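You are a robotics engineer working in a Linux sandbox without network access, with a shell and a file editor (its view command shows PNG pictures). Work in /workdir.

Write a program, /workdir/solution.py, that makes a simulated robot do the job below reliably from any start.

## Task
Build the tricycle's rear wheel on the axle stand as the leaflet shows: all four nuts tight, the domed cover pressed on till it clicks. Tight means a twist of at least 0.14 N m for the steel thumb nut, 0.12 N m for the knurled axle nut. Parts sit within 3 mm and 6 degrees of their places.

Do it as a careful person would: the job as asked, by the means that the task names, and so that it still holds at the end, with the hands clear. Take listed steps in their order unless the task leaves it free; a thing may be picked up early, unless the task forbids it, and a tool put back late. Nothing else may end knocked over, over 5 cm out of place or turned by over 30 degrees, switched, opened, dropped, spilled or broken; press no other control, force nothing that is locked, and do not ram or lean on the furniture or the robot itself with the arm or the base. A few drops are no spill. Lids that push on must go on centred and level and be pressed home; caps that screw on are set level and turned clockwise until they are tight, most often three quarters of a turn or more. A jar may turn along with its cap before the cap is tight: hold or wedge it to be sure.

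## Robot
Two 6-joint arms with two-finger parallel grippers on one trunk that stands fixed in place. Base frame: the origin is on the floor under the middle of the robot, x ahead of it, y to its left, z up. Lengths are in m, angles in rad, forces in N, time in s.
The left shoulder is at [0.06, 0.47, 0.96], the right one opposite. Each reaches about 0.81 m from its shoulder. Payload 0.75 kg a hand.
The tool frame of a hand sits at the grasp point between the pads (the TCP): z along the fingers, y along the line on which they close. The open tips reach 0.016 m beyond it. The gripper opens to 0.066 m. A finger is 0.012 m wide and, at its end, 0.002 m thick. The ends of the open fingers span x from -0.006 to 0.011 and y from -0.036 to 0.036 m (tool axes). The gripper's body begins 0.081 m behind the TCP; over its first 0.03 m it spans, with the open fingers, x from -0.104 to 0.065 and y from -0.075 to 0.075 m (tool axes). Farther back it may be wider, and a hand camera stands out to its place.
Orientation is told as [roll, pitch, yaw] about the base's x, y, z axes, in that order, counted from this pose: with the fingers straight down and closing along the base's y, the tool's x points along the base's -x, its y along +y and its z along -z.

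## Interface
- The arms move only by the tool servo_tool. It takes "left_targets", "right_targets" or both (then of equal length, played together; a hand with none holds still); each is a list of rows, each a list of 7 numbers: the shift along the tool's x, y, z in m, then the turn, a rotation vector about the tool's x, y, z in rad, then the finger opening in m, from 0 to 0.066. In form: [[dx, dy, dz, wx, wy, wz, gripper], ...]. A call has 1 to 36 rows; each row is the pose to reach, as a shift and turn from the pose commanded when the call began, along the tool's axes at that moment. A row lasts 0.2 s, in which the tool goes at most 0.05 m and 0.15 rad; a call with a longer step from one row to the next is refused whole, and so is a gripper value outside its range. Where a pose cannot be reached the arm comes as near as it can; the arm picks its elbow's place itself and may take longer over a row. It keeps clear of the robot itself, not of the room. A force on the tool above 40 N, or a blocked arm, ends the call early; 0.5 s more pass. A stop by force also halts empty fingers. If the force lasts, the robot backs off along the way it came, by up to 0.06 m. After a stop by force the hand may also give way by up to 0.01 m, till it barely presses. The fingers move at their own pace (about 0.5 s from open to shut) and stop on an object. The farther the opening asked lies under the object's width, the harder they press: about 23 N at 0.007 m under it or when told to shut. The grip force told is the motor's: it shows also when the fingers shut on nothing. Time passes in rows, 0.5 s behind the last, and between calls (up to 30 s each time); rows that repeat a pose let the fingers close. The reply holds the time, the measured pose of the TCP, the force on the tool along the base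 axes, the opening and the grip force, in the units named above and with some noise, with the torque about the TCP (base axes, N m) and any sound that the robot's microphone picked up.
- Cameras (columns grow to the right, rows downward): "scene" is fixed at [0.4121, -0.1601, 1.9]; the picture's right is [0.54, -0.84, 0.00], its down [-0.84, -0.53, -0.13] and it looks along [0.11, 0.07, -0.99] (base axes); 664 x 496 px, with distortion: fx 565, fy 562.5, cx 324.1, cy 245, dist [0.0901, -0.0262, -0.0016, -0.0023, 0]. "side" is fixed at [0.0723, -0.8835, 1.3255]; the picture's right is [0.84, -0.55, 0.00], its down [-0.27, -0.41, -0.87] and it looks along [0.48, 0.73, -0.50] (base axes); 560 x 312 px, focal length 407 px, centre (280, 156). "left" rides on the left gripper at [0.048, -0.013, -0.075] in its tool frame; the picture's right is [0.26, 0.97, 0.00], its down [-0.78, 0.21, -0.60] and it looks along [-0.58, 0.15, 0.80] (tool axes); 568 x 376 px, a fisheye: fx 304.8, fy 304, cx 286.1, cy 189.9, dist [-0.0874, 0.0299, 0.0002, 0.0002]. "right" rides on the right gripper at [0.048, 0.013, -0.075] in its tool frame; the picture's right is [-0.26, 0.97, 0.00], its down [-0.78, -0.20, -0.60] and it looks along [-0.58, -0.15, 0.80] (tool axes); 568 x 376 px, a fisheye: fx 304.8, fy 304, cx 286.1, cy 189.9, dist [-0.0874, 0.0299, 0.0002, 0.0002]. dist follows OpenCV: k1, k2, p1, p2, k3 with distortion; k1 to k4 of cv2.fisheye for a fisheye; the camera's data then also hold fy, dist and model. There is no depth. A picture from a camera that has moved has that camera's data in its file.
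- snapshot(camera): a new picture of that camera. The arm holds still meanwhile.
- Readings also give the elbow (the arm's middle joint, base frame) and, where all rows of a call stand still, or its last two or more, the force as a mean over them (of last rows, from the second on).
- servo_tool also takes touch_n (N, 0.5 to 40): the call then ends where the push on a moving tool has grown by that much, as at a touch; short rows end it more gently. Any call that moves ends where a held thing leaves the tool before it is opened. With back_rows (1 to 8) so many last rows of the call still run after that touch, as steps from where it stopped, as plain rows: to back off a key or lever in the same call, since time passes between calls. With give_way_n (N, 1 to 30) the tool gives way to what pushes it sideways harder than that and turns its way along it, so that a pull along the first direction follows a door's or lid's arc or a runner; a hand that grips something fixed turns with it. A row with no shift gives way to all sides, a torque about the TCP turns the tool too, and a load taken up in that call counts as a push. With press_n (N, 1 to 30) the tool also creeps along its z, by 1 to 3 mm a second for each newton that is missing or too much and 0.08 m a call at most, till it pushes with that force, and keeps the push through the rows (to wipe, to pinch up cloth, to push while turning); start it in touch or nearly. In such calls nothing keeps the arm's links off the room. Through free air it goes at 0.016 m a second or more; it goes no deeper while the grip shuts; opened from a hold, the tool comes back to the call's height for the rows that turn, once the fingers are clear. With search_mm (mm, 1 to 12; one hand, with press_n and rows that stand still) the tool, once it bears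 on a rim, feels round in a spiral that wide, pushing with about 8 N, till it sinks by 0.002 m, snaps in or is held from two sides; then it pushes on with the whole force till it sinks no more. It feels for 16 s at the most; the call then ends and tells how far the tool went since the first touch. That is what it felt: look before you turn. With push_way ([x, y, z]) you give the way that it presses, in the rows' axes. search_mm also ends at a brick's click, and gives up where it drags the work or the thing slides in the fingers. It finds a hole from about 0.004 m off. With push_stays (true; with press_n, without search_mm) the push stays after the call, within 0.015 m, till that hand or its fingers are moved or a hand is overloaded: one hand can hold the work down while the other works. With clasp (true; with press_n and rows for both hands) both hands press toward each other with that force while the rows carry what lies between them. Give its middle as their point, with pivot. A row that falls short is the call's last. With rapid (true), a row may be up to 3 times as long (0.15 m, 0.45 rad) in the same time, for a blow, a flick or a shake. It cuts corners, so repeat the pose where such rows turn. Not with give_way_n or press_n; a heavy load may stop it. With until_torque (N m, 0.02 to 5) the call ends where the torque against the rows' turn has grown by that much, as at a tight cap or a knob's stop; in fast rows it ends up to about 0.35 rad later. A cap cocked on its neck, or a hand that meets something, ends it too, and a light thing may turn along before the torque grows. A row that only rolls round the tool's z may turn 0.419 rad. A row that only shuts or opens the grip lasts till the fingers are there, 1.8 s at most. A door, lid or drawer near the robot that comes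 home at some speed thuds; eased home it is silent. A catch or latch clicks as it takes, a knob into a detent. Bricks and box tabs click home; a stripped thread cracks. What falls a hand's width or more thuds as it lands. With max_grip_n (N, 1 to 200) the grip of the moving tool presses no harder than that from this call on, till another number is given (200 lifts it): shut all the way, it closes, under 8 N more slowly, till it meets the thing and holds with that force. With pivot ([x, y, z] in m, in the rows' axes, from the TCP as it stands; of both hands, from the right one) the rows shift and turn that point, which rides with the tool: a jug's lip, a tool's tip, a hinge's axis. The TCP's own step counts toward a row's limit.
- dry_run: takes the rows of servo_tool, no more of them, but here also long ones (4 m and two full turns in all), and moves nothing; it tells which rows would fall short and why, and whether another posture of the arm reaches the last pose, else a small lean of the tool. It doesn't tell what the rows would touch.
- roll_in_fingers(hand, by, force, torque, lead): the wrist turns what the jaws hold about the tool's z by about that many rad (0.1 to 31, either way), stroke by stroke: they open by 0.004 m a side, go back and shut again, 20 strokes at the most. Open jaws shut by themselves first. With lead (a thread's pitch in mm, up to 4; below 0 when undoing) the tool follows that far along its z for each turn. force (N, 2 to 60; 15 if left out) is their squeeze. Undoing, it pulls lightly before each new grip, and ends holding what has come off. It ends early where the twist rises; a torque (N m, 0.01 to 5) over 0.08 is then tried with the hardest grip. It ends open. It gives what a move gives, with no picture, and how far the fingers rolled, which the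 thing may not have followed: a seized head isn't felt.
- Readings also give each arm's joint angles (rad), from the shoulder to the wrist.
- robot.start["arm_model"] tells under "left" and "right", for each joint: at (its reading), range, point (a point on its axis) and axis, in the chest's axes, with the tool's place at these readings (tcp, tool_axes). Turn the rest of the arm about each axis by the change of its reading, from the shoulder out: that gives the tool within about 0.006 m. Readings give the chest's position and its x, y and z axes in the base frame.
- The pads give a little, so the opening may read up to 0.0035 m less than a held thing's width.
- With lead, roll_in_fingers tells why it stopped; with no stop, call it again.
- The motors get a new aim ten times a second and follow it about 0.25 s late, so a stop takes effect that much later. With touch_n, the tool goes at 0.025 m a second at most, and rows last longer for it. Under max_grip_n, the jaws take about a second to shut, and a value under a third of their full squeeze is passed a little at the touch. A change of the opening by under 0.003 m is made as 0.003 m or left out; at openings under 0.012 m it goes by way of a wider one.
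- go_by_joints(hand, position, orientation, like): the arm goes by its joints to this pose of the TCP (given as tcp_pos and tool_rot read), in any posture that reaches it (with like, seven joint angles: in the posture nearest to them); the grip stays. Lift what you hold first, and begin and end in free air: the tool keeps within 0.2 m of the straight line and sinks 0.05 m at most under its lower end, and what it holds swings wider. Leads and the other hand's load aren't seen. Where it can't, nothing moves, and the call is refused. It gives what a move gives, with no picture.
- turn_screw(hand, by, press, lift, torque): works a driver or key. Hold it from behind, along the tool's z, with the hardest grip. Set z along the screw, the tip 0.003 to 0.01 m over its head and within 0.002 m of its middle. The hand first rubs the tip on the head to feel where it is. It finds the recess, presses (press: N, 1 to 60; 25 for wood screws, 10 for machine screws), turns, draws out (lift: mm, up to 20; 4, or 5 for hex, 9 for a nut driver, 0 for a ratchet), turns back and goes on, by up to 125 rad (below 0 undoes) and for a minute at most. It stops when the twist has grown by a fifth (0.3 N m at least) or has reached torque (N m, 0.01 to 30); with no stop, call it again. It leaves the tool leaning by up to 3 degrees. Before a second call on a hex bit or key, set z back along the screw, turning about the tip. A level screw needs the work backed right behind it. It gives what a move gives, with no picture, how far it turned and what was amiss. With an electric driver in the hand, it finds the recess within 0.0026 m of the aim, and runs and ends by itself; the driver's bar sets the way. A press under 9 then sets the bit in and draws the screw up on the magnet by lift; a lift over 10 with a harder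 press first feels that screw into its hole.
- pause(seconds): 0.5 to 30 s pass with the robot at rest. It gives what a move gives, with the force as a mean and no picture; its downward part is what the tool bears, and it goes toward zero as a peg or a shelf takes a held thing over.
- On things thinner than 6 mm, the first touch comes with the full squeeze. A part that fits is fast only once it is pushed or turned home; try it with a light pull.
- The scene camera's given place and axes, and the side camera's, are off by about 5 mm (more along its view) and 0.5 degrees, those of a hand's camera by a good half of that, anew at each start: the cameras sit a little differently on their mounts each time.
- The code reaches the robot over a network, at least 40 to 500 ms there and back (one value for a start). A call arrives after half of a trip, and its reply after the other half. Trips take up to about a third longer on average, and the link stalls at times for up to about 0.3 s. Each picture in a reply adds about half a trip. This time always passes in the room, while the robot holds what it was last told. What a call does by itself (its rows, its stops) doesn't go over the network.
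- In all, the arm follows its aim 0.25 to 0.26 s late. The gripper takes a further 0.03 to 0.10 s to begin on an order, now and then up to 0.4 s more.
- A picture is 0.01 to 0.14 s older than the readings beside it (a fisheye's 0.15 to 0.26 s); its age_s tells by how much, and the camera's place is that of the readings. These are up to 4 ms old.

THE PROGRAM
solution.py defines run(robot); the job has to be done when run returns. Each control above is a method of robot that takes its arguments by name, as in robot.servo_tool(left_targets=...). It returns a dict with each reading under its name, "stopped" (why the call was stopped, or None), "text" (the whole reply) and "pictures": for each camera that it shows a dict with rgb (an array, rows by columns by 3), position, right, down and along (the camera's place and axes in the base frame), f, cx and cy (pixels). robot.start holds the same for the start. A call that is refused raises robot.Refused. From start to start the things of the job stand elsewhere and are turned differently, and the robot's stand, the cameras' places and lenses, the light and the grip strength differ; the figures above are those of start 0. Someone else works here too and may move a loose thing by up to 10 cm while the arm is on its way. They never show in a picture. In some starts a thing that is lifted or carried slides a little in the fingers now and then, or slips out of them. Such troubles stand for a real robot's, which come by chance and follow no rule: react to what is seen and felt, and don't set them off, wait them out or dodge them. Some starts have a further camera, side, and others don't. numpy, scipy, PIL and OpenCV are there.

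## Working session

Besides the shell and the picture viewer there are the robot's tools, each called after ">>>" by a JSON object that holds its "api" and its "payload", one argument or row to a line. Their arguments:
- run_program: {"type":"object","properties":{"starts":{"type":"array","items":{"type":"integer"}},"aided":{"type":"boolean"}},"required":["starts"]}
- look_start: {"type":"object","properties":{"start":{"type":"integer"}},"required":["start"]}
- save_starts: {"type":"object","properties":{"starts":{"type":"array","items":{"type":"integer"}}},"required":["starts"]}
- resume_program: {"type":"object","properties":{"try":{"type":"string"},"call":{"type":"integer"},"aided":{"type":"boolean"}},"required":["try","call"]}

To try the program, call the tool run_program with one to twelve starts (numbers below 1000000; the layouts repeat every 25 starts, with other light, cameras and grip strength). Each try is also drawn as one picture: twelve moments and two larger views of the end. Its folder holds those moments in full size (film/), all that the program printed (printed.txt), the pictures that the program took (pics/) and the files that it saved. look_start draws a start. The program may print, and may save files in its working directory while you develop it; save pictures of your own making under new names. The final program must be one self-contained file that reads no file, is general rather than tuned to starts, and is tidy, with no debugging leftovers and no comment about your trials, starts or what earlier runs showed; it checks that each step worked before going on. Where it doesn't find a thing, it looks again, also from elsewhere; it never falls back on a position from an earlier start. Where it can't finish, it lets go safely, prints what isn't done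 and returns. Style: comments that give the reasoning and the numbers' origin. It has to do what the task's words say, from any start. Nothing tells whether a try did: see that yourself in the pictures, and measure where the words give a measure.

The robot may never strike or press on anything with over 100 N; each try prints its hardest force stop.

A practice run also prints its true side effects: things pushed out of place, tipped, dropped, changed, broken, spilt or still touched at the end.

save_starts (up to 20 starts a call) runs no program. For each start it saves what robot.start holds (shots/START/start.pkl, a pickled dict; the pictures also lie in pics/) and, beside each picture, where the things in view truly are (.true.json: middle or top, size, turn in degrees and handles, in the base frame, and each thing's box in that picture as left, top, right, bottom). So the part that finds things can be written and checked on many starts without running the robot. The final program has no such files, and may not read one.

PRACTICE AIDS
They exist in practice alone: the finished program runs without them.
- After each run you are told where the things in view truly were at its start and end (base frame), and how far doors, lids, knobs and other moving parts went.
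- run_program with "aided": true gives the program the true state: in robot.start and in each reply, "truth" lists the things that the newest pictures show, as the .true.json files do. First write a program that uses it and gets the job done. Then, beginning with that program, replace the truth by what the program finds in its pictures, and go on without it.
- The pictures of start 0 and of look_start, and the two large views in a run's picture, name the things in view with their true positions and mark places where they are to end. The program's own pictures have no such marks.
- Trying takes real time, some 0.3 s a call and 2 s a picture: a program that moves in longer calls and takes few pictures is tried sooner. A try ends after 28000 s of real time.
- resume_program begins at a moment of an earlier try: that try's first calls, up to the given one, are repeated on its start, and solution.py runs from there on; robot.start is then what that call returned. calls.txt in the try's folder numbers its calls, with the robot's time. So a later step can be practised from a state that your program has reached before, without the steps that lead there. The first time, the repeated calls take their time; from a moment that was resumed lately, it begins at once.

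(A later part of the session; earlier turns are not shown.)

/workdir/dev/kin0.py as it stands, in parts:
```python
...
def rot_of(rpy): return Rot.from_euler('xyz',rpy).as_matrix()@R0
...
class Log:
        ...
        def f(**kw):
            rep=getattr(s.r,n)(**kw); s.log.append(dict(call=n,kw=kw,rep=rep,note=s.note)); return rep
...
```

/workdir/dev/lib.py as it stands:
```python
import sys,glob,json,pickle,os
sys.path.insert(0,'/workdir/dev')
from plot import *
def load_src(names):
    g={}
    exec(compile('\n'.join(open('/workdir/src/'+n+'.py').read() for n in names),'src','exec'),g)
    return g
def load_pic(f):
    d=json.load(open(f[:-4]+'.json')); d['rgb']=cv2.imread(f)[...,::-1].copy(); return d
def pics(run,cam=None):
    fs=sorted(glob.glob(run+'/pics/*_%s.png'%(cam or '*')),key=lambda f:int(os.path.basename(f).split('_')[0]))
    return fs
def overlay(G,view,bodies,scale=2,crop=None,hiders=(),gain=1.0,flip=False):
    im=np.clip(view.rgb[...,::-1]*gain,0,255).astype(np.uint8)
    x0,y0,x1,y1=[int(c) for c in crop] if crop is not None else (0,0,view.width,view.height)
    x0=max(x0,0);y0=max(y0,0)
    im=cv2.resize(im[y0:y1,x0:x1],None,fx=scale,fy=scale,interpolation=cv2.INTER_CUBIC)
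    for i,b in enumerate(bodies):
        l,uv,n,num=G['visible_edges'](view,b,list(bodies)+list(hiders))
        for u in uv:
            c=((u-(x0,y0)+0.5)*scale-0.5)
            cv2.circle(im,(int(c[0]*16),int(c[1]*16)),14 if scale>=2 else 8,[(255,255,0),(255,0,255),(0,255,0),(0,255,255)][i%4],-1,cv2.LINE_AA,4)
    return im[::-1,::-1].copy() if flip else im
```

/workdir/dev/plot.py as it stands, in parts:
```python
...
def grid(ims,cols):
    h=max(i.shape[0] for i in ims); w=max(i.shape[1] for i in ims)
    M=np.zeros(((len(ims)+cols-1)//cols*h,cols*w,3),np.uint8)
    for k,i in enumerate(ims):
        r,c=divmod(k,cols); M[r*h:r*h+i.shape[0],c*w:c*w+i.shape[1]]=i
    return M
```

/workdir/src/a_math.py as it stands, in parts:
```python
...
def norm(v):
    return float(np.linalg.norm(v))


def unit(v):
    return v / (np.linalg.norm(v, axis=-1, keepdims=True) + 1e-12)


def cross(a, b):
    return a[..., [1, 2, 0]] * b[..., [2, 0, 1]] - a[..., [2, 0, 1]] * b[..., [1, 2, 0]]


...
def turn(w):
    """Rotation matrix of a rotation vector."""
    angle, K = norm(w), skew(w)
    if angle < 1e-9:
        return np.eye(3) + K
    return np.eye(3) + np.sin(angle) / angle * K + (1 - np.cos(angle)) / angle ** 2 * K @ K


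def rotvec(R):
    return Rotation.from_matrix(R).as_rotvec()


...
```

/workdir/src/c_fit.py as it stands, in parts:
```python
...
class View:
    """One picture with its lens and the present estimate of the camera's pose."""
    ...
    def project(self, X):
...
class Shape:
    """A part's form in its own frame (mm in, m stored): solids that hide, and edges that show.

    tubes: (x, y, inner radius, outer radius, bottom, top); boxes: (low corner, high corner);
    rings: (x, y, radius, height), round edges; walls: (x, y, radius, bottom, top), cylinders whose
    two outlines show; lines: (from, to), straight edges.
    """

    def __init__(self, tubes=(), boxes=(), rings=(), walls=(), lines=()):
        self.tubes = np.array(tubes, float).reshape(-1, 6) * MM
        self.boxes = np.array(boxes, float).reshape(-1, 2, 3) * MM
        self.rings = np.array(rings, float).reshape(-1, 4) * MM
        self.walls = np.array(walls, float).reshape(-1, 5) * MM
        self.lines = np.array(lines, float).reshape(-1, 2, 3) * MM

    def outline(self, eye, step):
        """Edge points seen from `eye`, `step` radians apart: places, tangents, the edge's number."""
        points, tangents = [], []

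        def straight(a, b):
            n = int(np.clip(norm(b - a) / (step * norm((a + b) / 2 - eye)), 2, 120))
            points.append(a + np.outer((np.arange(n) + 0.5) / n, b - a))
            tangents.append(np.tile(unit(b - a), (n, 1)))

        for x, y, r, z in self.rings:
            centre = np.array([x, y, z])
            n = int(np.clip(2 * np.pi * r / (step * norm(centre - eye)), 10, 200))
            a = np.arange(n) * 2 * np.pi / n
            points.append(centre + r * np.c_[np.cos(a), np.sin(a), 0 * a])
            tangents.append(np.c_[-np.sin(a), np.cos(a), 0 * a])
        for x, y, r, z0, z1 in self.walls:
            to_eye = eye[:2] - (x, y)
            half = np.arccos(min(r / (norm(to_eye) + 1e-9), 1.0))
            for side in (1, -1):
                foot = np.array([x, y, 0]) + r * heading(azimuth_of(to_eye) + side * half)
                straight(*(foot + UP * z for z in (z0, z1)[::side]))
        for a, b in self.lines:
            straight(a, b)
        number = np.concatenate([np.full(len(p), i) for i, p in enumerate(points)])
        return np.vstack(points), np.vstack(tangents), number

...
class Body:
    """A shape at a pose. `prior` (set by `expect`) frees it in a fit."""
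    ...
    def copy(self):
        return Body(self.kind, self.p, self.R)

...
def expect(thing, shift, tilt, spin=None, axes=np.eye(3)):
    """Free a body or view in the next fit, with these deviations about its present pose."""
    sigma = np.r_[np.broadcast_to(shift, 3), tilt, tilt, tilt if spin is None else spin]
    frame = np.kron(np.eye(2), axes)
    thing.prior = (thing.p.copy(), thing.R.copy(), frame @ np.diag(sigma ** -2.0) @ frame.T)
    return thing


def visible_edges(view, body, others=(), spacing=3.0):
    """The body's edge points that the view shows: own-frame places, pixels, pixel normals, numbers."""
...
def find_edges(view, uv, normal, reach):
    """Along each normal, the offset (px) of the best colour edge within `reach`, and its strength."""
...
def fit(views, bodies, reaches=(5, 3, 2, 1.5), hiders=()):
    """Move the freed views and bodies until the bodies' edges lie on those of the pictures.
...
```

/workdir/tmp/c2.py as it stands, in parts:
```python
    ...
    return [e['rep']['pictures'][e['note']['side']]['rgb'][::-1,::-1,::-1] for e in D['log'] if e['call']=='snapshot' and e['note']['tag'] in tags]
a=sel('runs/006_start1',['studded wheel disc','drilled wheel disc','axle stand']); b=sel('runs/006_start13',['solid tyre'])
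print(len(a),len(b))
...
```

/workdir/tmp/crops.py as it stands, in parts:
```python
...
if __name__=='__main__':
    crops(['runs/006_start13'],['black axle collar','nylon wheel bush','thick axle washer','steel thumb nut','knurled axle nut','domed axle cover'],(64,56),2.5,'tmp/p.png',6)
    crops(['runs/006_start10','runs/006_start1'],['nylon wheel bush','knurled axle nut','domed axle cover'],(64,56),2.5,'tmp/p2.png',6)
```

```bash
cd /workdir; python3 - <<'E'
s=open('src/c_fit.py').read()
s=s.replace('''    two outlines show; lines: (from, to), straight edges.
    """

    def __init__(self, tubes=(), boxes=(), rings=(), walls=(), lines=()):''','''    two outlines show; lines: (from, to), straight edges; bends: (radius of the fillet's middle,
    its height, fillet radius, +1 above or -1 below), rounded outer shoulders.
    """

    def __init__(self, tubes=(), boxes=(), rings=(), walls=(), lines=(), bends=()):''')
s=s.replace('''        self.lines = np.array(lines, float).reshape(-1, 2, 3) * MM
''','''        self.lines = np.array(lines, float).reshape(-1, 2, 3) * MM
        self.bends = np.array(bends, float).reshape(-1, 4) * MM
''')
s=s.replace('''        for x, y, r, z in self.rings:
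            centre = np.array([x, y, z])
            n = int(np.clip(2 * np.pi * r / (step * norm(centre - eye)), 10, 200))
            a = np.arange(n) * 2 * np.pi / n
            points.append(centre + r * np.c_[np.cos(a), np.sin(a), 0 * a])
            tangents.append(np.c_[-np.sin(a), np.cos(a), 0 * a])
''','''        def spokes(centre, r):
            n = int(np.clip(2 * np.pi * r / (step * norm(centre - eye)), 10, 200))
            a = np.arange(n) * 2 * np.pi / n
            return np.c_[np.cos(a), np.sin(a), 0 * a]

        for x, y, r, z in self.rings:
            out = spokes(np.array([x, y, z]), r)
            points.append((x, y, z) + r * out)
            tangents.append(cross(UP, out))
''')
s=s.replace('''            straight(a, b)
        number''','''            straight(a, b)
        for r, z, fillet, side in self.bends:
            out = spokes(UP * z, r + fillet)
            sight = eye - (r * out + UP * z)
            facing = unit(np.outer((sight * out).sum(1), -UP) + sight[:, 2:] * out) * np.sign(sight[:, 2:])
            keep = facing[:, 2] * side >= 0     # where the fillet's surface turns away from the eye
            points.append((r * out + UP * z + fillet * facing)[keep])
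            tangents.append(cross(facing, unit(sight))[keep])
        number''')
open('src/c_fit.py','w').write(s)
E
cat > dev/shapes_p.py <<'E'
P0=dict(
 bx=160,by=390,bz=0,bh=9,
 px=50,py=65,ph=12,pf=1.0,boss_r=12,boss_h=18,ax_r=5,ax_h=80,tip_r=3.9,tip_rt=3.4,tip_h=93,
 c_ro=10.5,c_ri=5.6,c_h=12,
 k_ro=11,k_ri=4.1,k_h=12,
 w_ro=19,w_ri=5.3,w_h=5,
 b_ro=12.5,b_rn=7,b_ri=5.2,b_hn=10,b_h=18,
 t_ro=10,t_rt=9,t_rn=7,t_ri=2.5,t_hn=8,t_h=20,t_b=2,
 v_ro=19,v_h1=15,v_r2=14,v_z2=18,v_f=3,
 y_ri=65.5,y_h=22,y_ro=84.5,y_f=8,
 s_ro=72,s_hf=2,s_rs=65,s_hs=14,s_hr=10,s_hh=32,s_hi=7.5,s_R=45,s_sr=2.5,s_sh=29,
 d_ro=72,d_h=16,d_ri=62,d_hf=4,d_hr=15,d_hh=16,d_hi=10.5,d_R=45,d_r=3,d_rs=65,d_hl=13.5,
 f_x1=7.5,f_z1=16.2,f_x2=-2,f_z2=15.9,f_y=0,f_x3=-21,f_y3=7.7,f_x4=18.9,f_y4=5.4,f_y5=26,f_x5=18.9,f_y1=1.0,
)
def make(Shape,P):
    g=type('o',(),P); import numpy as np
    def rect(x,y,z):
        c=[(x,y),(-x,y),(-x,-y),(x,-y)]
        return [((*c[i],z),(*c[(i+1)%4],z)) for i in range(4)]
    def plain(ri,ro,h):
        return Shape(tubes=[(0,0,ri,ro,0,h)],rings=[(0,0,ro,0),(0,0,ro,h),(0,0,ri,h),(0,0,ri,0)],walls=[(0,0,ro,0,h)])
    st=lambda R:[(R*np.cos(a),R*np.sin(a)) for a in np.radians([0,120,240])]
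    S={}
    S['board']=Shape(boxes=[((-g.bx,-g.by,-g.bh),(g.bx,g.by,g.bz))],lines=rect(g.bx,g.by,g.bz))
    S['stand']=Shape(boxes=[((-g.px,-g.py,0),(g.px,g.py,g.ph))],tubes=[(0,0,0,g.boss_r,10,g.boss_h),(0,0,0,g.ax_r,18,g.ax_h),(0,0,0,g.tip_rt,80,g.tip_h)],
      lines=rect(g.px,g.py,g.ph),rings=[(0,0,g.boss_r,g.boss_h),(0,0,g.tip_rt,g.tip_h)],walls=[(0,0,g.ax_r,20,g.ax_h-1),(0,0,g.tip_r,g.ax_h+2,g.tip_h-2)])
    S['collar']=plain(g.c_ri,g.c_ro,g.c_h); S['axle nut']=plain(g.k_ri,g.k_ro,g.k_h); S['washer']=plain(g.w_ri,g.w_ro,g.w_h)
    S['bush']=Shape(tubes=[(0,0,g.b_ri,g.b_ro,g.b_hn,g.b_h),(0,0,g.b_ri,g.b_rn,0,g.b_hn)],rings=[(0,0,g.b_ro,g.b_h),(0,0,g.b_ro,g.b_hn),(0,0,g.b_ri,g.b_h),(0,0,g.b_rn,0),(0,0,g.b_ri,0)],walls=[(0,0,g.b_ro,g.b_hn,g.b_h),(0,0,g.b_rn,0,g.b_hn)])
    S['thumb nut']=Shape(tubes=[(0,0,g.t_ri,g.t_ro,g.t_hn+g.t_b,g.t_h-2),(0,0,g.t_ri,g.t_rt,g.t_hn,g.t_h),(0,0,g.t_ri,g.t_rn,0,g.t_hn)],rings=[(0,0,g.t_rt,g.t_h),(0,0,g.t_ri,g.t_h),(0,0,g.t_rt,g.t_hn),(0,0,g.t_rn,0),(0,0,g.t_ri,0)],walls=[(0,0,g.t_ro,g.t_hn+g.t_b,g.t_h-2),(0,0,g.t_rn,0,g.t_hn)])
    S['cover']=Shape(tubes=[(0,0,0,g.v_ro,0,g.v_h1),(0,0,0,g.v_r2,g.v_h1,g.v_z2)],rings=[(0,0,g.v_ro,0),(0,0,g.v_ro,g.v_h1)],walls=[(0,0,g.v_ro,0,g.v_h1)],bends=[(g.v_r2,g.v_z2,g.v_f,1)])
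    S['tyre']=Shape(tubes=[(0,0,g.y_ri,g.y_ro-g.y_f,0,g.y_h),(0,0,g.y_ri,g.y_ro-1,g.y_f*.6,g.y_h-g.y_f*.6)],rings=[(0,0,g.y_ri,g.y_h),(0,0,g.y_ri,0)],bends=[(g.y_ro-g.y_f,g.y_h-g.y_f,g.y_f,1),(g.y_ro-g.y_f,g.y_f,g.y_f,-1)])
    S['studded disc']=Shape(tubes=[(0,0,0,g.s_ro,0,g.s_hf),(0,0,0,g.s_rs,g.s_hf,g.s_hs),(0,0,g.s_hi,g.s_hr,g.s_hs,g.s_hh)]+[(x,y,0,g.s_sr,g.s_hs,g.s_sh) for x,y in st(g.s_R)],
      rings=[(0,0,g.s_ro,g.s_hf),(0,0,g.s_rs,g.s_hs),(0,0,g.s_hr,g.s_hh),(0,0,g.s_hi,g.s_hh)]+[(x,y,g.s_sr*0.8,g.s_sh) for x,y in st(g.s_R)],walls=[(0,0,g.s_hr,g.s_hs+1,g.s_hh)]+[(x,y,g.s_sr,g.s_hs+1,g.s_sh-1) for x,y in st(g.s_R)])
    S['drilled disc']=Shape(tubes=[(0,0,g.d_ri,g.d_ro,g.d_hl,g.d_h),(0,0,g.d_ri,g.d_rs,0,g.d_hl),(0,0,g.d_hi,g.d_rs,0,g.d_hf),(0,0,g.d_hi,g.d_hr,0,g.d_hh)],
      rings=[(0,0,g.d_ro,g.d_h),(0,0,g.d_ri,g.d_h),(0,0,g.d_hr,g.d_hh),(0,0,g.d_hi,g.d_hh),(0,0,g.d_rs,0)]+[(x,y,g.d_r,g.d_hf) for x,y in st(g.d_R)])
    for n,s in (('finger+',1),('finger-',-1)):
        t1=(g.f_x1,s*g.f_y,g.f_z1); t2=(g.f_x2,s*g.f_y,g.f_z2)
        S[n]=Shape(lines=[(t1,t2),(t2,(g.f_x3,s*g.f_y3,-56)),((g.f_x1,s*g.f_y1,g.f_z1),(0.25*g.f_x1+0.75*g.f_x5,s*(0.25*g.f_y1+0.75*g.f_y5),0.25*g.f_z1-0.75*38.6))])
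    return S
E
cat > dev/ba.py <<'E'
from lib import *
from kin0 import rot_of
import shapes_p
G=load_src(['a_math','c_fit']); G['SHAPES']=shapes_p.make(G['Shape'],shapes_p.P0); globals().update(G)
np.set_printoptions(precision=2,suppress=True,linewidth=200)
NAME={'black axle collar':'collar','studded wheel disc':'studded disc','solid tyre':'tyre','drilled wheel disc':'drilled disc','nylon wheel bush':'bush','thick axle washer':'washer','steel thumb nut':'thumb nut','knurled axle nut':'axle nut','domed axle cover':'cover'}
def hull_mask(v,p,R,w,grow=5):
    m=np.zeros(v.hidden.shape,np.uint8)
    for s in (1,-1):
        for V in ([(7.5,0,16.2),(-2,0,16),(7.5,2,16.2),(-2,2,16),(19,5.4,-38.6),(19,26,-38.6),(-16,5.4,-38.6),(-16,22,-38.6)],
                  [(x,y,z) for x,z in ((19,-38.6),(26,-46),(26,-54),(19,-60),(19,-80),(-24,-80),(-21,-56),(-16,-38.6)) for y in (5.4+(-38.6-z)*0.105,29)]):
            V=np.array(V)*MM; V[:,1]=s*(V[:,1]+w/2)
            t=np.linspace(0,1,7)[:,None,None,None]; A=(V[:,None]*t+V[None]*(1-t)).reshape(-1,3)
            cv2.fillConvexPoly(m,cv2.convexHull(np.clip(v.project(p+A@R.T),-2000,2000).astype(np.int32)),1)
    return cv2.dilate(m,np.ones((2*grow+1,)*2))>0
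def bundle(groups,P,free,reaches,psig=2.0,verbose=True):
    """groups: list of (views,bodies); shape parameters `free` are shared."""
    P=dict(P); Pi=dict(P)
    for reach in reaches:
        S=shapes_p.make(Shape,P); SHAPES.update(S)
        dS={k:shapes_p.make(Shape,{**P,k:P[k]+1e-5}) for k in free}
        dep={kind:[k for k in free if any((getattr(dS[k][kind],a)!=getattr(S[kind],a)).any() for a in ('rings','walls','lines','bends'))] for kind in S}
        n=len(free); Hs=np.eye(n)/psig**2; gs=np.array([Pi[k]-P[k] for k in free])/psig**2; back=[]; stat={}
        for views,bodies in groups:
            fr=[t for t in views+bodies if t.prior is not None]; slot={id(t):np.arange(6*i,6*i+6) for i,t in enumerate(fr)}; m=6*len(fr)
            H=np.zeros((m+n,m+n)); g=np.zeros(m+n)
            for t in fr:
                p,R,inf=t.prior; i=slot[id(t)]; H[np.ix_(i,i)]=inf; g[i]=inf@np.r_[p-t.p,rotvec(R@t.R.T)]
            for b in bodies: b.shape=S[b.kind]
            for v in views:
                bs=getattr(v,'bodies',bodies); v.match=v.seen=0
                for b in bs:
                    local,uv,normal,num=visible_edges(v,b,bs)
                    if len(uv)<4: continue
                    off,st=find_edges(v,uv,normal,reach)
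                    X=b.p+local@b.R.T
                    u=v.project(X+1e-5*np.vstack([np.zeros(3),np.eye(3)])[:,None]); grad=((u[1:]-u[0])*normal).sum(2).T/1e-5
                    cols=[];J=[]
                    for t,sg in ((b,1),(v,-1)):
                        if t.prior is not None: cols+=list(slot[id(t)]); J.append(sg*np.c_[grad,cross(X-t.p,grad)])
                    eye=(v.p-b.p)@b.R; al=b.shape.outline(eye,3/v.focal[0])[0]
                    idx=np.array([np.abs(al-l).sum(1).argmin() for l in local]) if dep[b.kind] else None
                    for k in dep[b.kind]:
                        a2=dS[k][b.kind].outline(eye,3/v.focal[0])[0]
                        if len(a2)!=len(al): continue
                        cols.append(m+free.index(k)); J.append((((a2-al)[idx]/1e-5)@b.R.T*grad).sum(1)[:,None])
                    v.match+=(st/(1+(off/0.9)**4)).sum(); v.seen+=len(st)
                    for e in np.unique(num): stat.setdefault((b.kind,e),[]).append(np.c_[off,st][num==e])
                    if not cols: continue
                    J=np.hstack(J); w=st/(1+(off/(0.45*reach))**2)**2/0.8**2
                    H[np.ix_(cols,cols)]+=J.T@(J*w[:,None]); g[cols]+=J.T@(w*off)
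                v.match/=max(v.seen,1)
            Hi=np.linalg.inv(H[:m,:m]); Hs+=H[m:,m:]-H[m:,:m]@Hi@H[:m,m:]; gs+=g[m:]-H[m:,:m]@Hi@g[:m]
            back.append((fr,Hi,g[:m],H[:m,m:]))
        d=np.linalg.solve(Hs,gs) if n else np.zeros(0)
        for k,x in zip(free,d): P[k]+=x
        for fr,Hi,g,Hx in back:
            c=Hi@(g-Hx@d)
            for i,t in enumerate(fr): t.p=t.p+c[6*i:6*i+3]; t.R=turn(c[6*i+3:6*i+6])@t.R; t.cov=Hi[6*i:6*i+6,6*i:6*i+6]
        if verbose: print('reach',reach,'match %.3f'%np.mean([v.match for vs,_ in groups for v in vs]),'max dP %.2f'%(np.abs(d).max() if n else 0))
    S=shapes_p.make(Shape,P); SHAPES.update(S)
    for _,bodies in groups:
        for b in bodies: b.shape=S[b.kind]
    sd=np.sqrt(np.diag(np.linalg.inv(Hs))) if n else []
    if verbose: print('  '.join('%s=%.2f(%.2f)'%(k,P[k],s) for k,s in zip(free,sd)))
    return P,stat
E
cat > tmp/f2.py <<'E'
import sys; sys.path.insert(0,'dev')
from ba import *
groups=[]; P=dict(shapes_p.P0)
def mk(pic,side,p,R,w):
    v=View(pic,side); v.p=(v.p-p)@R; v.R=R.T@v.R; v.given=(v.p.copy(),v.R.copy())
    v.bodies=[Body('finger+',[0,w/2,0]),Body('finger-',[0,-w/2,0])]
    expect(v,0.003,0.3*DEG); return v
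V=[]
for run in ('runs/006_start1','runs/006_start10','runs/006_start13'):
    D=pickle.load(open(run+'/log.pkl','rb')); last=None
    for e in D['log']:
        if e['call']!='snapshot': last=e['rep']; continue
        side=e['note']['side']
        if e['note']['tag']=='fingers' and e['note']['width']>0.01:
            V.append(mk(e['rep']['pictures'][side],side,np.array(last[side+'_tcp_pos']),rot_of(last[side+'_tool_rot']),e['note']['width']))
n=len(V)
for s in range(25):
    st=pickle.load(open(f'shots/{s}/start.pkl','rb'))
    for side in ('left','right'): V.append(mk(st['pictures'][side],side,np.array(st[side+'_tcp_pos']),rot_of(st[side+'_tool_rot']),0.066))
for v in V:
    v.p=v.p+[-0.0015,0,-0.0026]
    fit([v],v.bodies,(14,10,8,5,3,2))
groups=[([v],v.bodies) for v in V]
P,stat=bundle(groups,P,[k for k in P if k.startswith('f_')],(3,2,2,1.5,1.5,1.5))
for i,v in enumerate(V[:34]): print(i,v.name,'m %.2f'%v.match,'p',v.p*1e3,'given',v.given[0]*1e3,'dR',rotvec(v.R@v.given[1].T)/DEG)
for side in('left','right'):
    a=np.array([v.p for v in V[n:] if v.name==side])*1e3; b=np.array([v.given[0] for v in V[n:] if v.name==side])*1e3
    print(side,a.mean(0),a.std(0),b.mean(0),b.std(0),(a-b).std(0),np.min([v.match for v in V if v.name==side]))
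ims=[]
for v in (V[0],V[2],V[5],V[n+9]):
    m=hull_mask(v,np.zeros(3),np.eye(3),2*v.bodies[0].p[1],0); im=overlay(G,v,v.bodies,1.5,gain=1.5)
    c,_=cv2.findContours(cv2.resize(m.astype(np.uint8),None,fx=1.5,fy=1.5),0,1); cv2.drawContours(im,c,-1,(0,0,255),1); ims.append(im)
cv2.imwrite('tmp/p.png',grid(ims,2))
E
python3 tmp/f2.py
```

```text
reach 3 match 0.484 max dP 1.75
reach 2 match 0.530 max dP 1.34
reach 2 match 0.555 max dP 0.52
reach 1.5 match 0.581 max dP 0.49
reach 1.5 match 0.607 max dP 0.53
reach 1.5 match 0.643 max dP 0.91
f_x1=9.24(0.38)  f_z1=15.53(0.52)  f_x2=-0.39(0.40)  f_z2=15.42(0.51)  f_y=-0.09(0.11)  f_x3=-21.06(0.45)  f_y3=5.85(0.14)  f_x4=18.90(2.00)  f_y4=5.40(2.00)  f_y5=24.79(0.45)  f_x5=20.31(0.37)  f_y1=1.44(0.24)
0 left m 0.75 p [ 49.16 -14.12 -74.16] given [ 47.73 -13.43 -72.88] dR [-0.27 -0.17 -0.66]
1 left m 0.78 p [ 49.18 -12.34 -74.2 ] given [ 47.84 -13.67 -72.74] dR [ 0.48 -0.14 -0.17]
2 left m 0.95 p [ 49.04 -10.77 -73.48] given [ 47.97 -13.04 -72.88] dR [ 1.05 -0.16  0.36]
3 right m 0.73 p [ 48.96  13.63 -77.38] given [ 48.72  12.1  -74.3 ] dR [ 0.62 -0.05  0.5 ]
4 right m 0.77 p [ 48.93  12.04 -77.47] given [ 48.65  12.31 -74.41] dR [-0.09  0.02  0.09]
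5 right m 0.94 p [ 48.91  10.68 -77.24] given [ 48.65  12.41 -74.41] dR [-0.73 -0.02 -0.37]
6 left m 0.69 p [ 50.81  -9.46 -70.35] given [ 48.5  -11.23 -74.11] dR [-0.16  0.04  0.85]
7 left m 0.73 p [ 50.3   -9.01 -70.03] given [ 48.8  -11.39 -73.95] dR [0.52 0.24 1.37]
8 left m 0.71 p [ 49.9  -10.65 -68.75] given [ 48.74 -11.14 -74.08] dR [ 0.6  -0.05  0.01]
9 right m 0.72 p [ 45.15  11.53 -74.2 ] given [ 48.23  12.58 -73.83] dR [0.66 0.17 0.53]
10 right m 0.76 p [ 44.95   9.84 -73.97] given [ 48.21  12.42 -73.45] dR [0.02 0.27 0.18]
11 right m 0.89 p [ 45.08   8.46 -74.04] given [ 48.23  12.48 -73.56] dR [-0.73  0.22 -0.31]
12 left m 0.74 p [ 47.15 -13.78 -76.81] given [ 48.83 -14.24 -73.96] dR [-0.37  0.11  0.04]
13 left m 0.78 p [ 47.05 -12.35 -76.47] given [ 48.84 -14.05 -74.19] dR [0.3  0.12 0.31]
14 left m 0.90 p [ 46.72 -11.17 -75.39] given [ 48.61 -14.11 -74.32] dR [0.82 0.09 0.69]
15 right m 0.62 p [ 48.38  11.49 -71.96] given [ 48.99  13.03 -74.85] dR [ 0.25 -0.04  0.13]
16 right m 0.80 p [ 47.83  11.19 -70.73] given [ 48.66  12.8  -74.68] dR [0.19 0.01 0.11]
17 right m 0.96 p [ 47.46   9.91 -69.88] given [ 49.16  12.85 -74.76] dR [-0.44  0.11 -0.37]
18 left m 0.64 p [ 48.04 -13.8  -76.22] given [ 48.18 -11.85 -74.13] dR [-0.31 -0.2   0.05]
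19 right m 0.57 p [ 48.58  13.08 -77.87] given [ 47.41  12.59 -74.08] dR [ 0.34 -0.01 -0.56]
20 left m 0.61 p [ 49.32 -13.14 -74.17] given [ 46.79 -13.11 -73.9 ] dR [ 0.16 -0.18 -0.43]
21 right m 0.55 p [ 49.61  11.33 -78.57] given [ 49.02  11.81 -74.05] dR [-0.22 -0.02 -0.15]
22 left m 0.14 p [ 44.5  -11.39 -68.78] given [ 47.36 -11.91 -73.94] dR [-0.43  0.87  0.74]
23 right m 0.54 p [ 49.83  11.81 -74.79] given [ 47.77  12.05 -74.19] dR [ 0.12 -0.15  0.36]
24 left m 0.41 p [ 50.12 -12.04 -77.49] given [ 48.91 -11.62 -73.61] dR [-0.2  -0.14  0.73]
25 right m 0.69 p [ 47.46  12.12 -72.06] given [ 47.37  13.07 -74.18] dR [ 0.48 -0.03  0.47]
26 left m 0.66 p [ 48.14 -13.04 -72.49] given [ 49.47 -13.94 -73.66] dR [-0.61 -0.18 -0.36]
27 right m 0.38 p [ 49.72  13.14 -72.5 ] given [ 48.8   13.6  -74.07] dR [0.03 0.03 0.33]
28 left m 0.75 p [ 49.32 -14.7  -74.92] given [ 49.11 -13.33 -74.36] dR [-0.46  0.06 -0.77]
29 right m 0.55 p [ 51.41  13.52 -78.24] given [ 48.57  13.38 -74.17] dR [ 0.06 -0.24  0.26]
30 left m 0.61 p [ 49.49 -13.63 -72.13] given [ 47.45 -13.96 -73.46] dR [ 0.05 -0.02  1.13]
31 right m 0.75 p [ 48.79  13.42 -75.3 ] given [ 48.76  12.76 -74.22] dR [0.51 0.35 0.89]
32 left m 0.67 p [ 48.68 -12.8  -72.36] given [ 48.54 -14.01 -73.99] dR [-0.39 -0.18 -0.52]
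33 right m 0.41 p [ 47.8   12.96 -66.37] given [ 48.77  12.85 -74.34] dR [-1.06  0.37  0.79]
left [ 47.82 -12.83 -73.57] [1.83 1.2  2.97] [ 48.41 -12.78 -73.83] [0.9  0.99 0.21] [1.78 0.99 2.97] 0.13575321219508177
right [ 48.67  12.79 -74.47] [1.42 1.02 2.9 ] [ 48.17  12.86 -74.14] [0.59 0.49 0.16] [1.38 1.07 2.91] 0.3164109901607268
```

View /workdir/tmp/p.png

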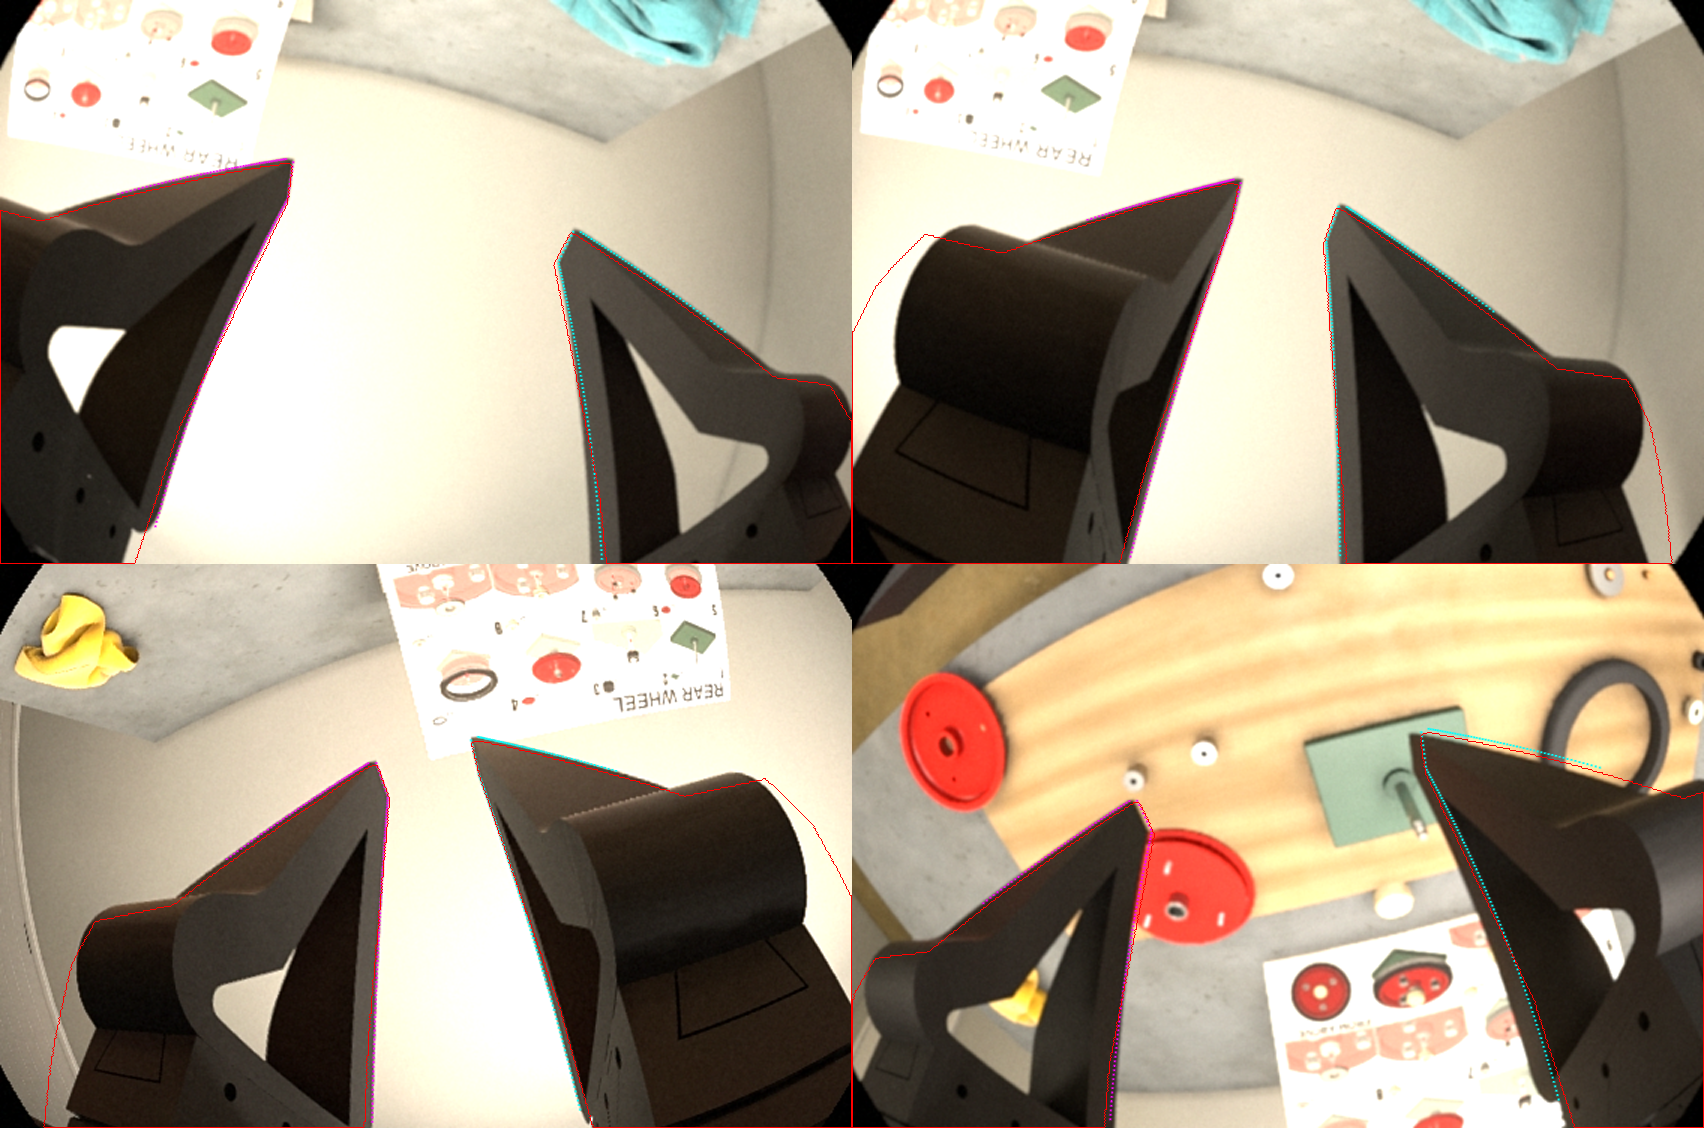

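```bash
cd /workdir; ls; ls src dev tmp runs; wc -l src/*.py dev/*.py
```

```text
dev
pics
runs
shots
solution.py
src
start0
tmp
dev:
ba.py
kin0.py
lib.py
plot.py
shapes_p.py
x2.py
x3.py

runs:
003_start4
004_start0
005_start1
005_start12
005_start2
005_start24
006_start1
006_start10
006_start13

src:
a_math.py
b_shapes.py
c_fit.py

tmp:
c2.py
c3.py
cal1.py
crops.py
f1.py
f2.py
fr.py
fr2.py
lay.py
leaf.png
m1.png
m2.png
mont.py
p.png
p2.png
   64 src/a_math.py
   17 src/b_shapes.py
  268 src/c_fit.py
   66 dev/ba.py
   76 dev/kin0.py
   23 dev/lib.py
   22 dev/plot.py
   39 dev/shapes_p.py
   38 dev/x2.py
   44 dev/x3.py
  657 total
```

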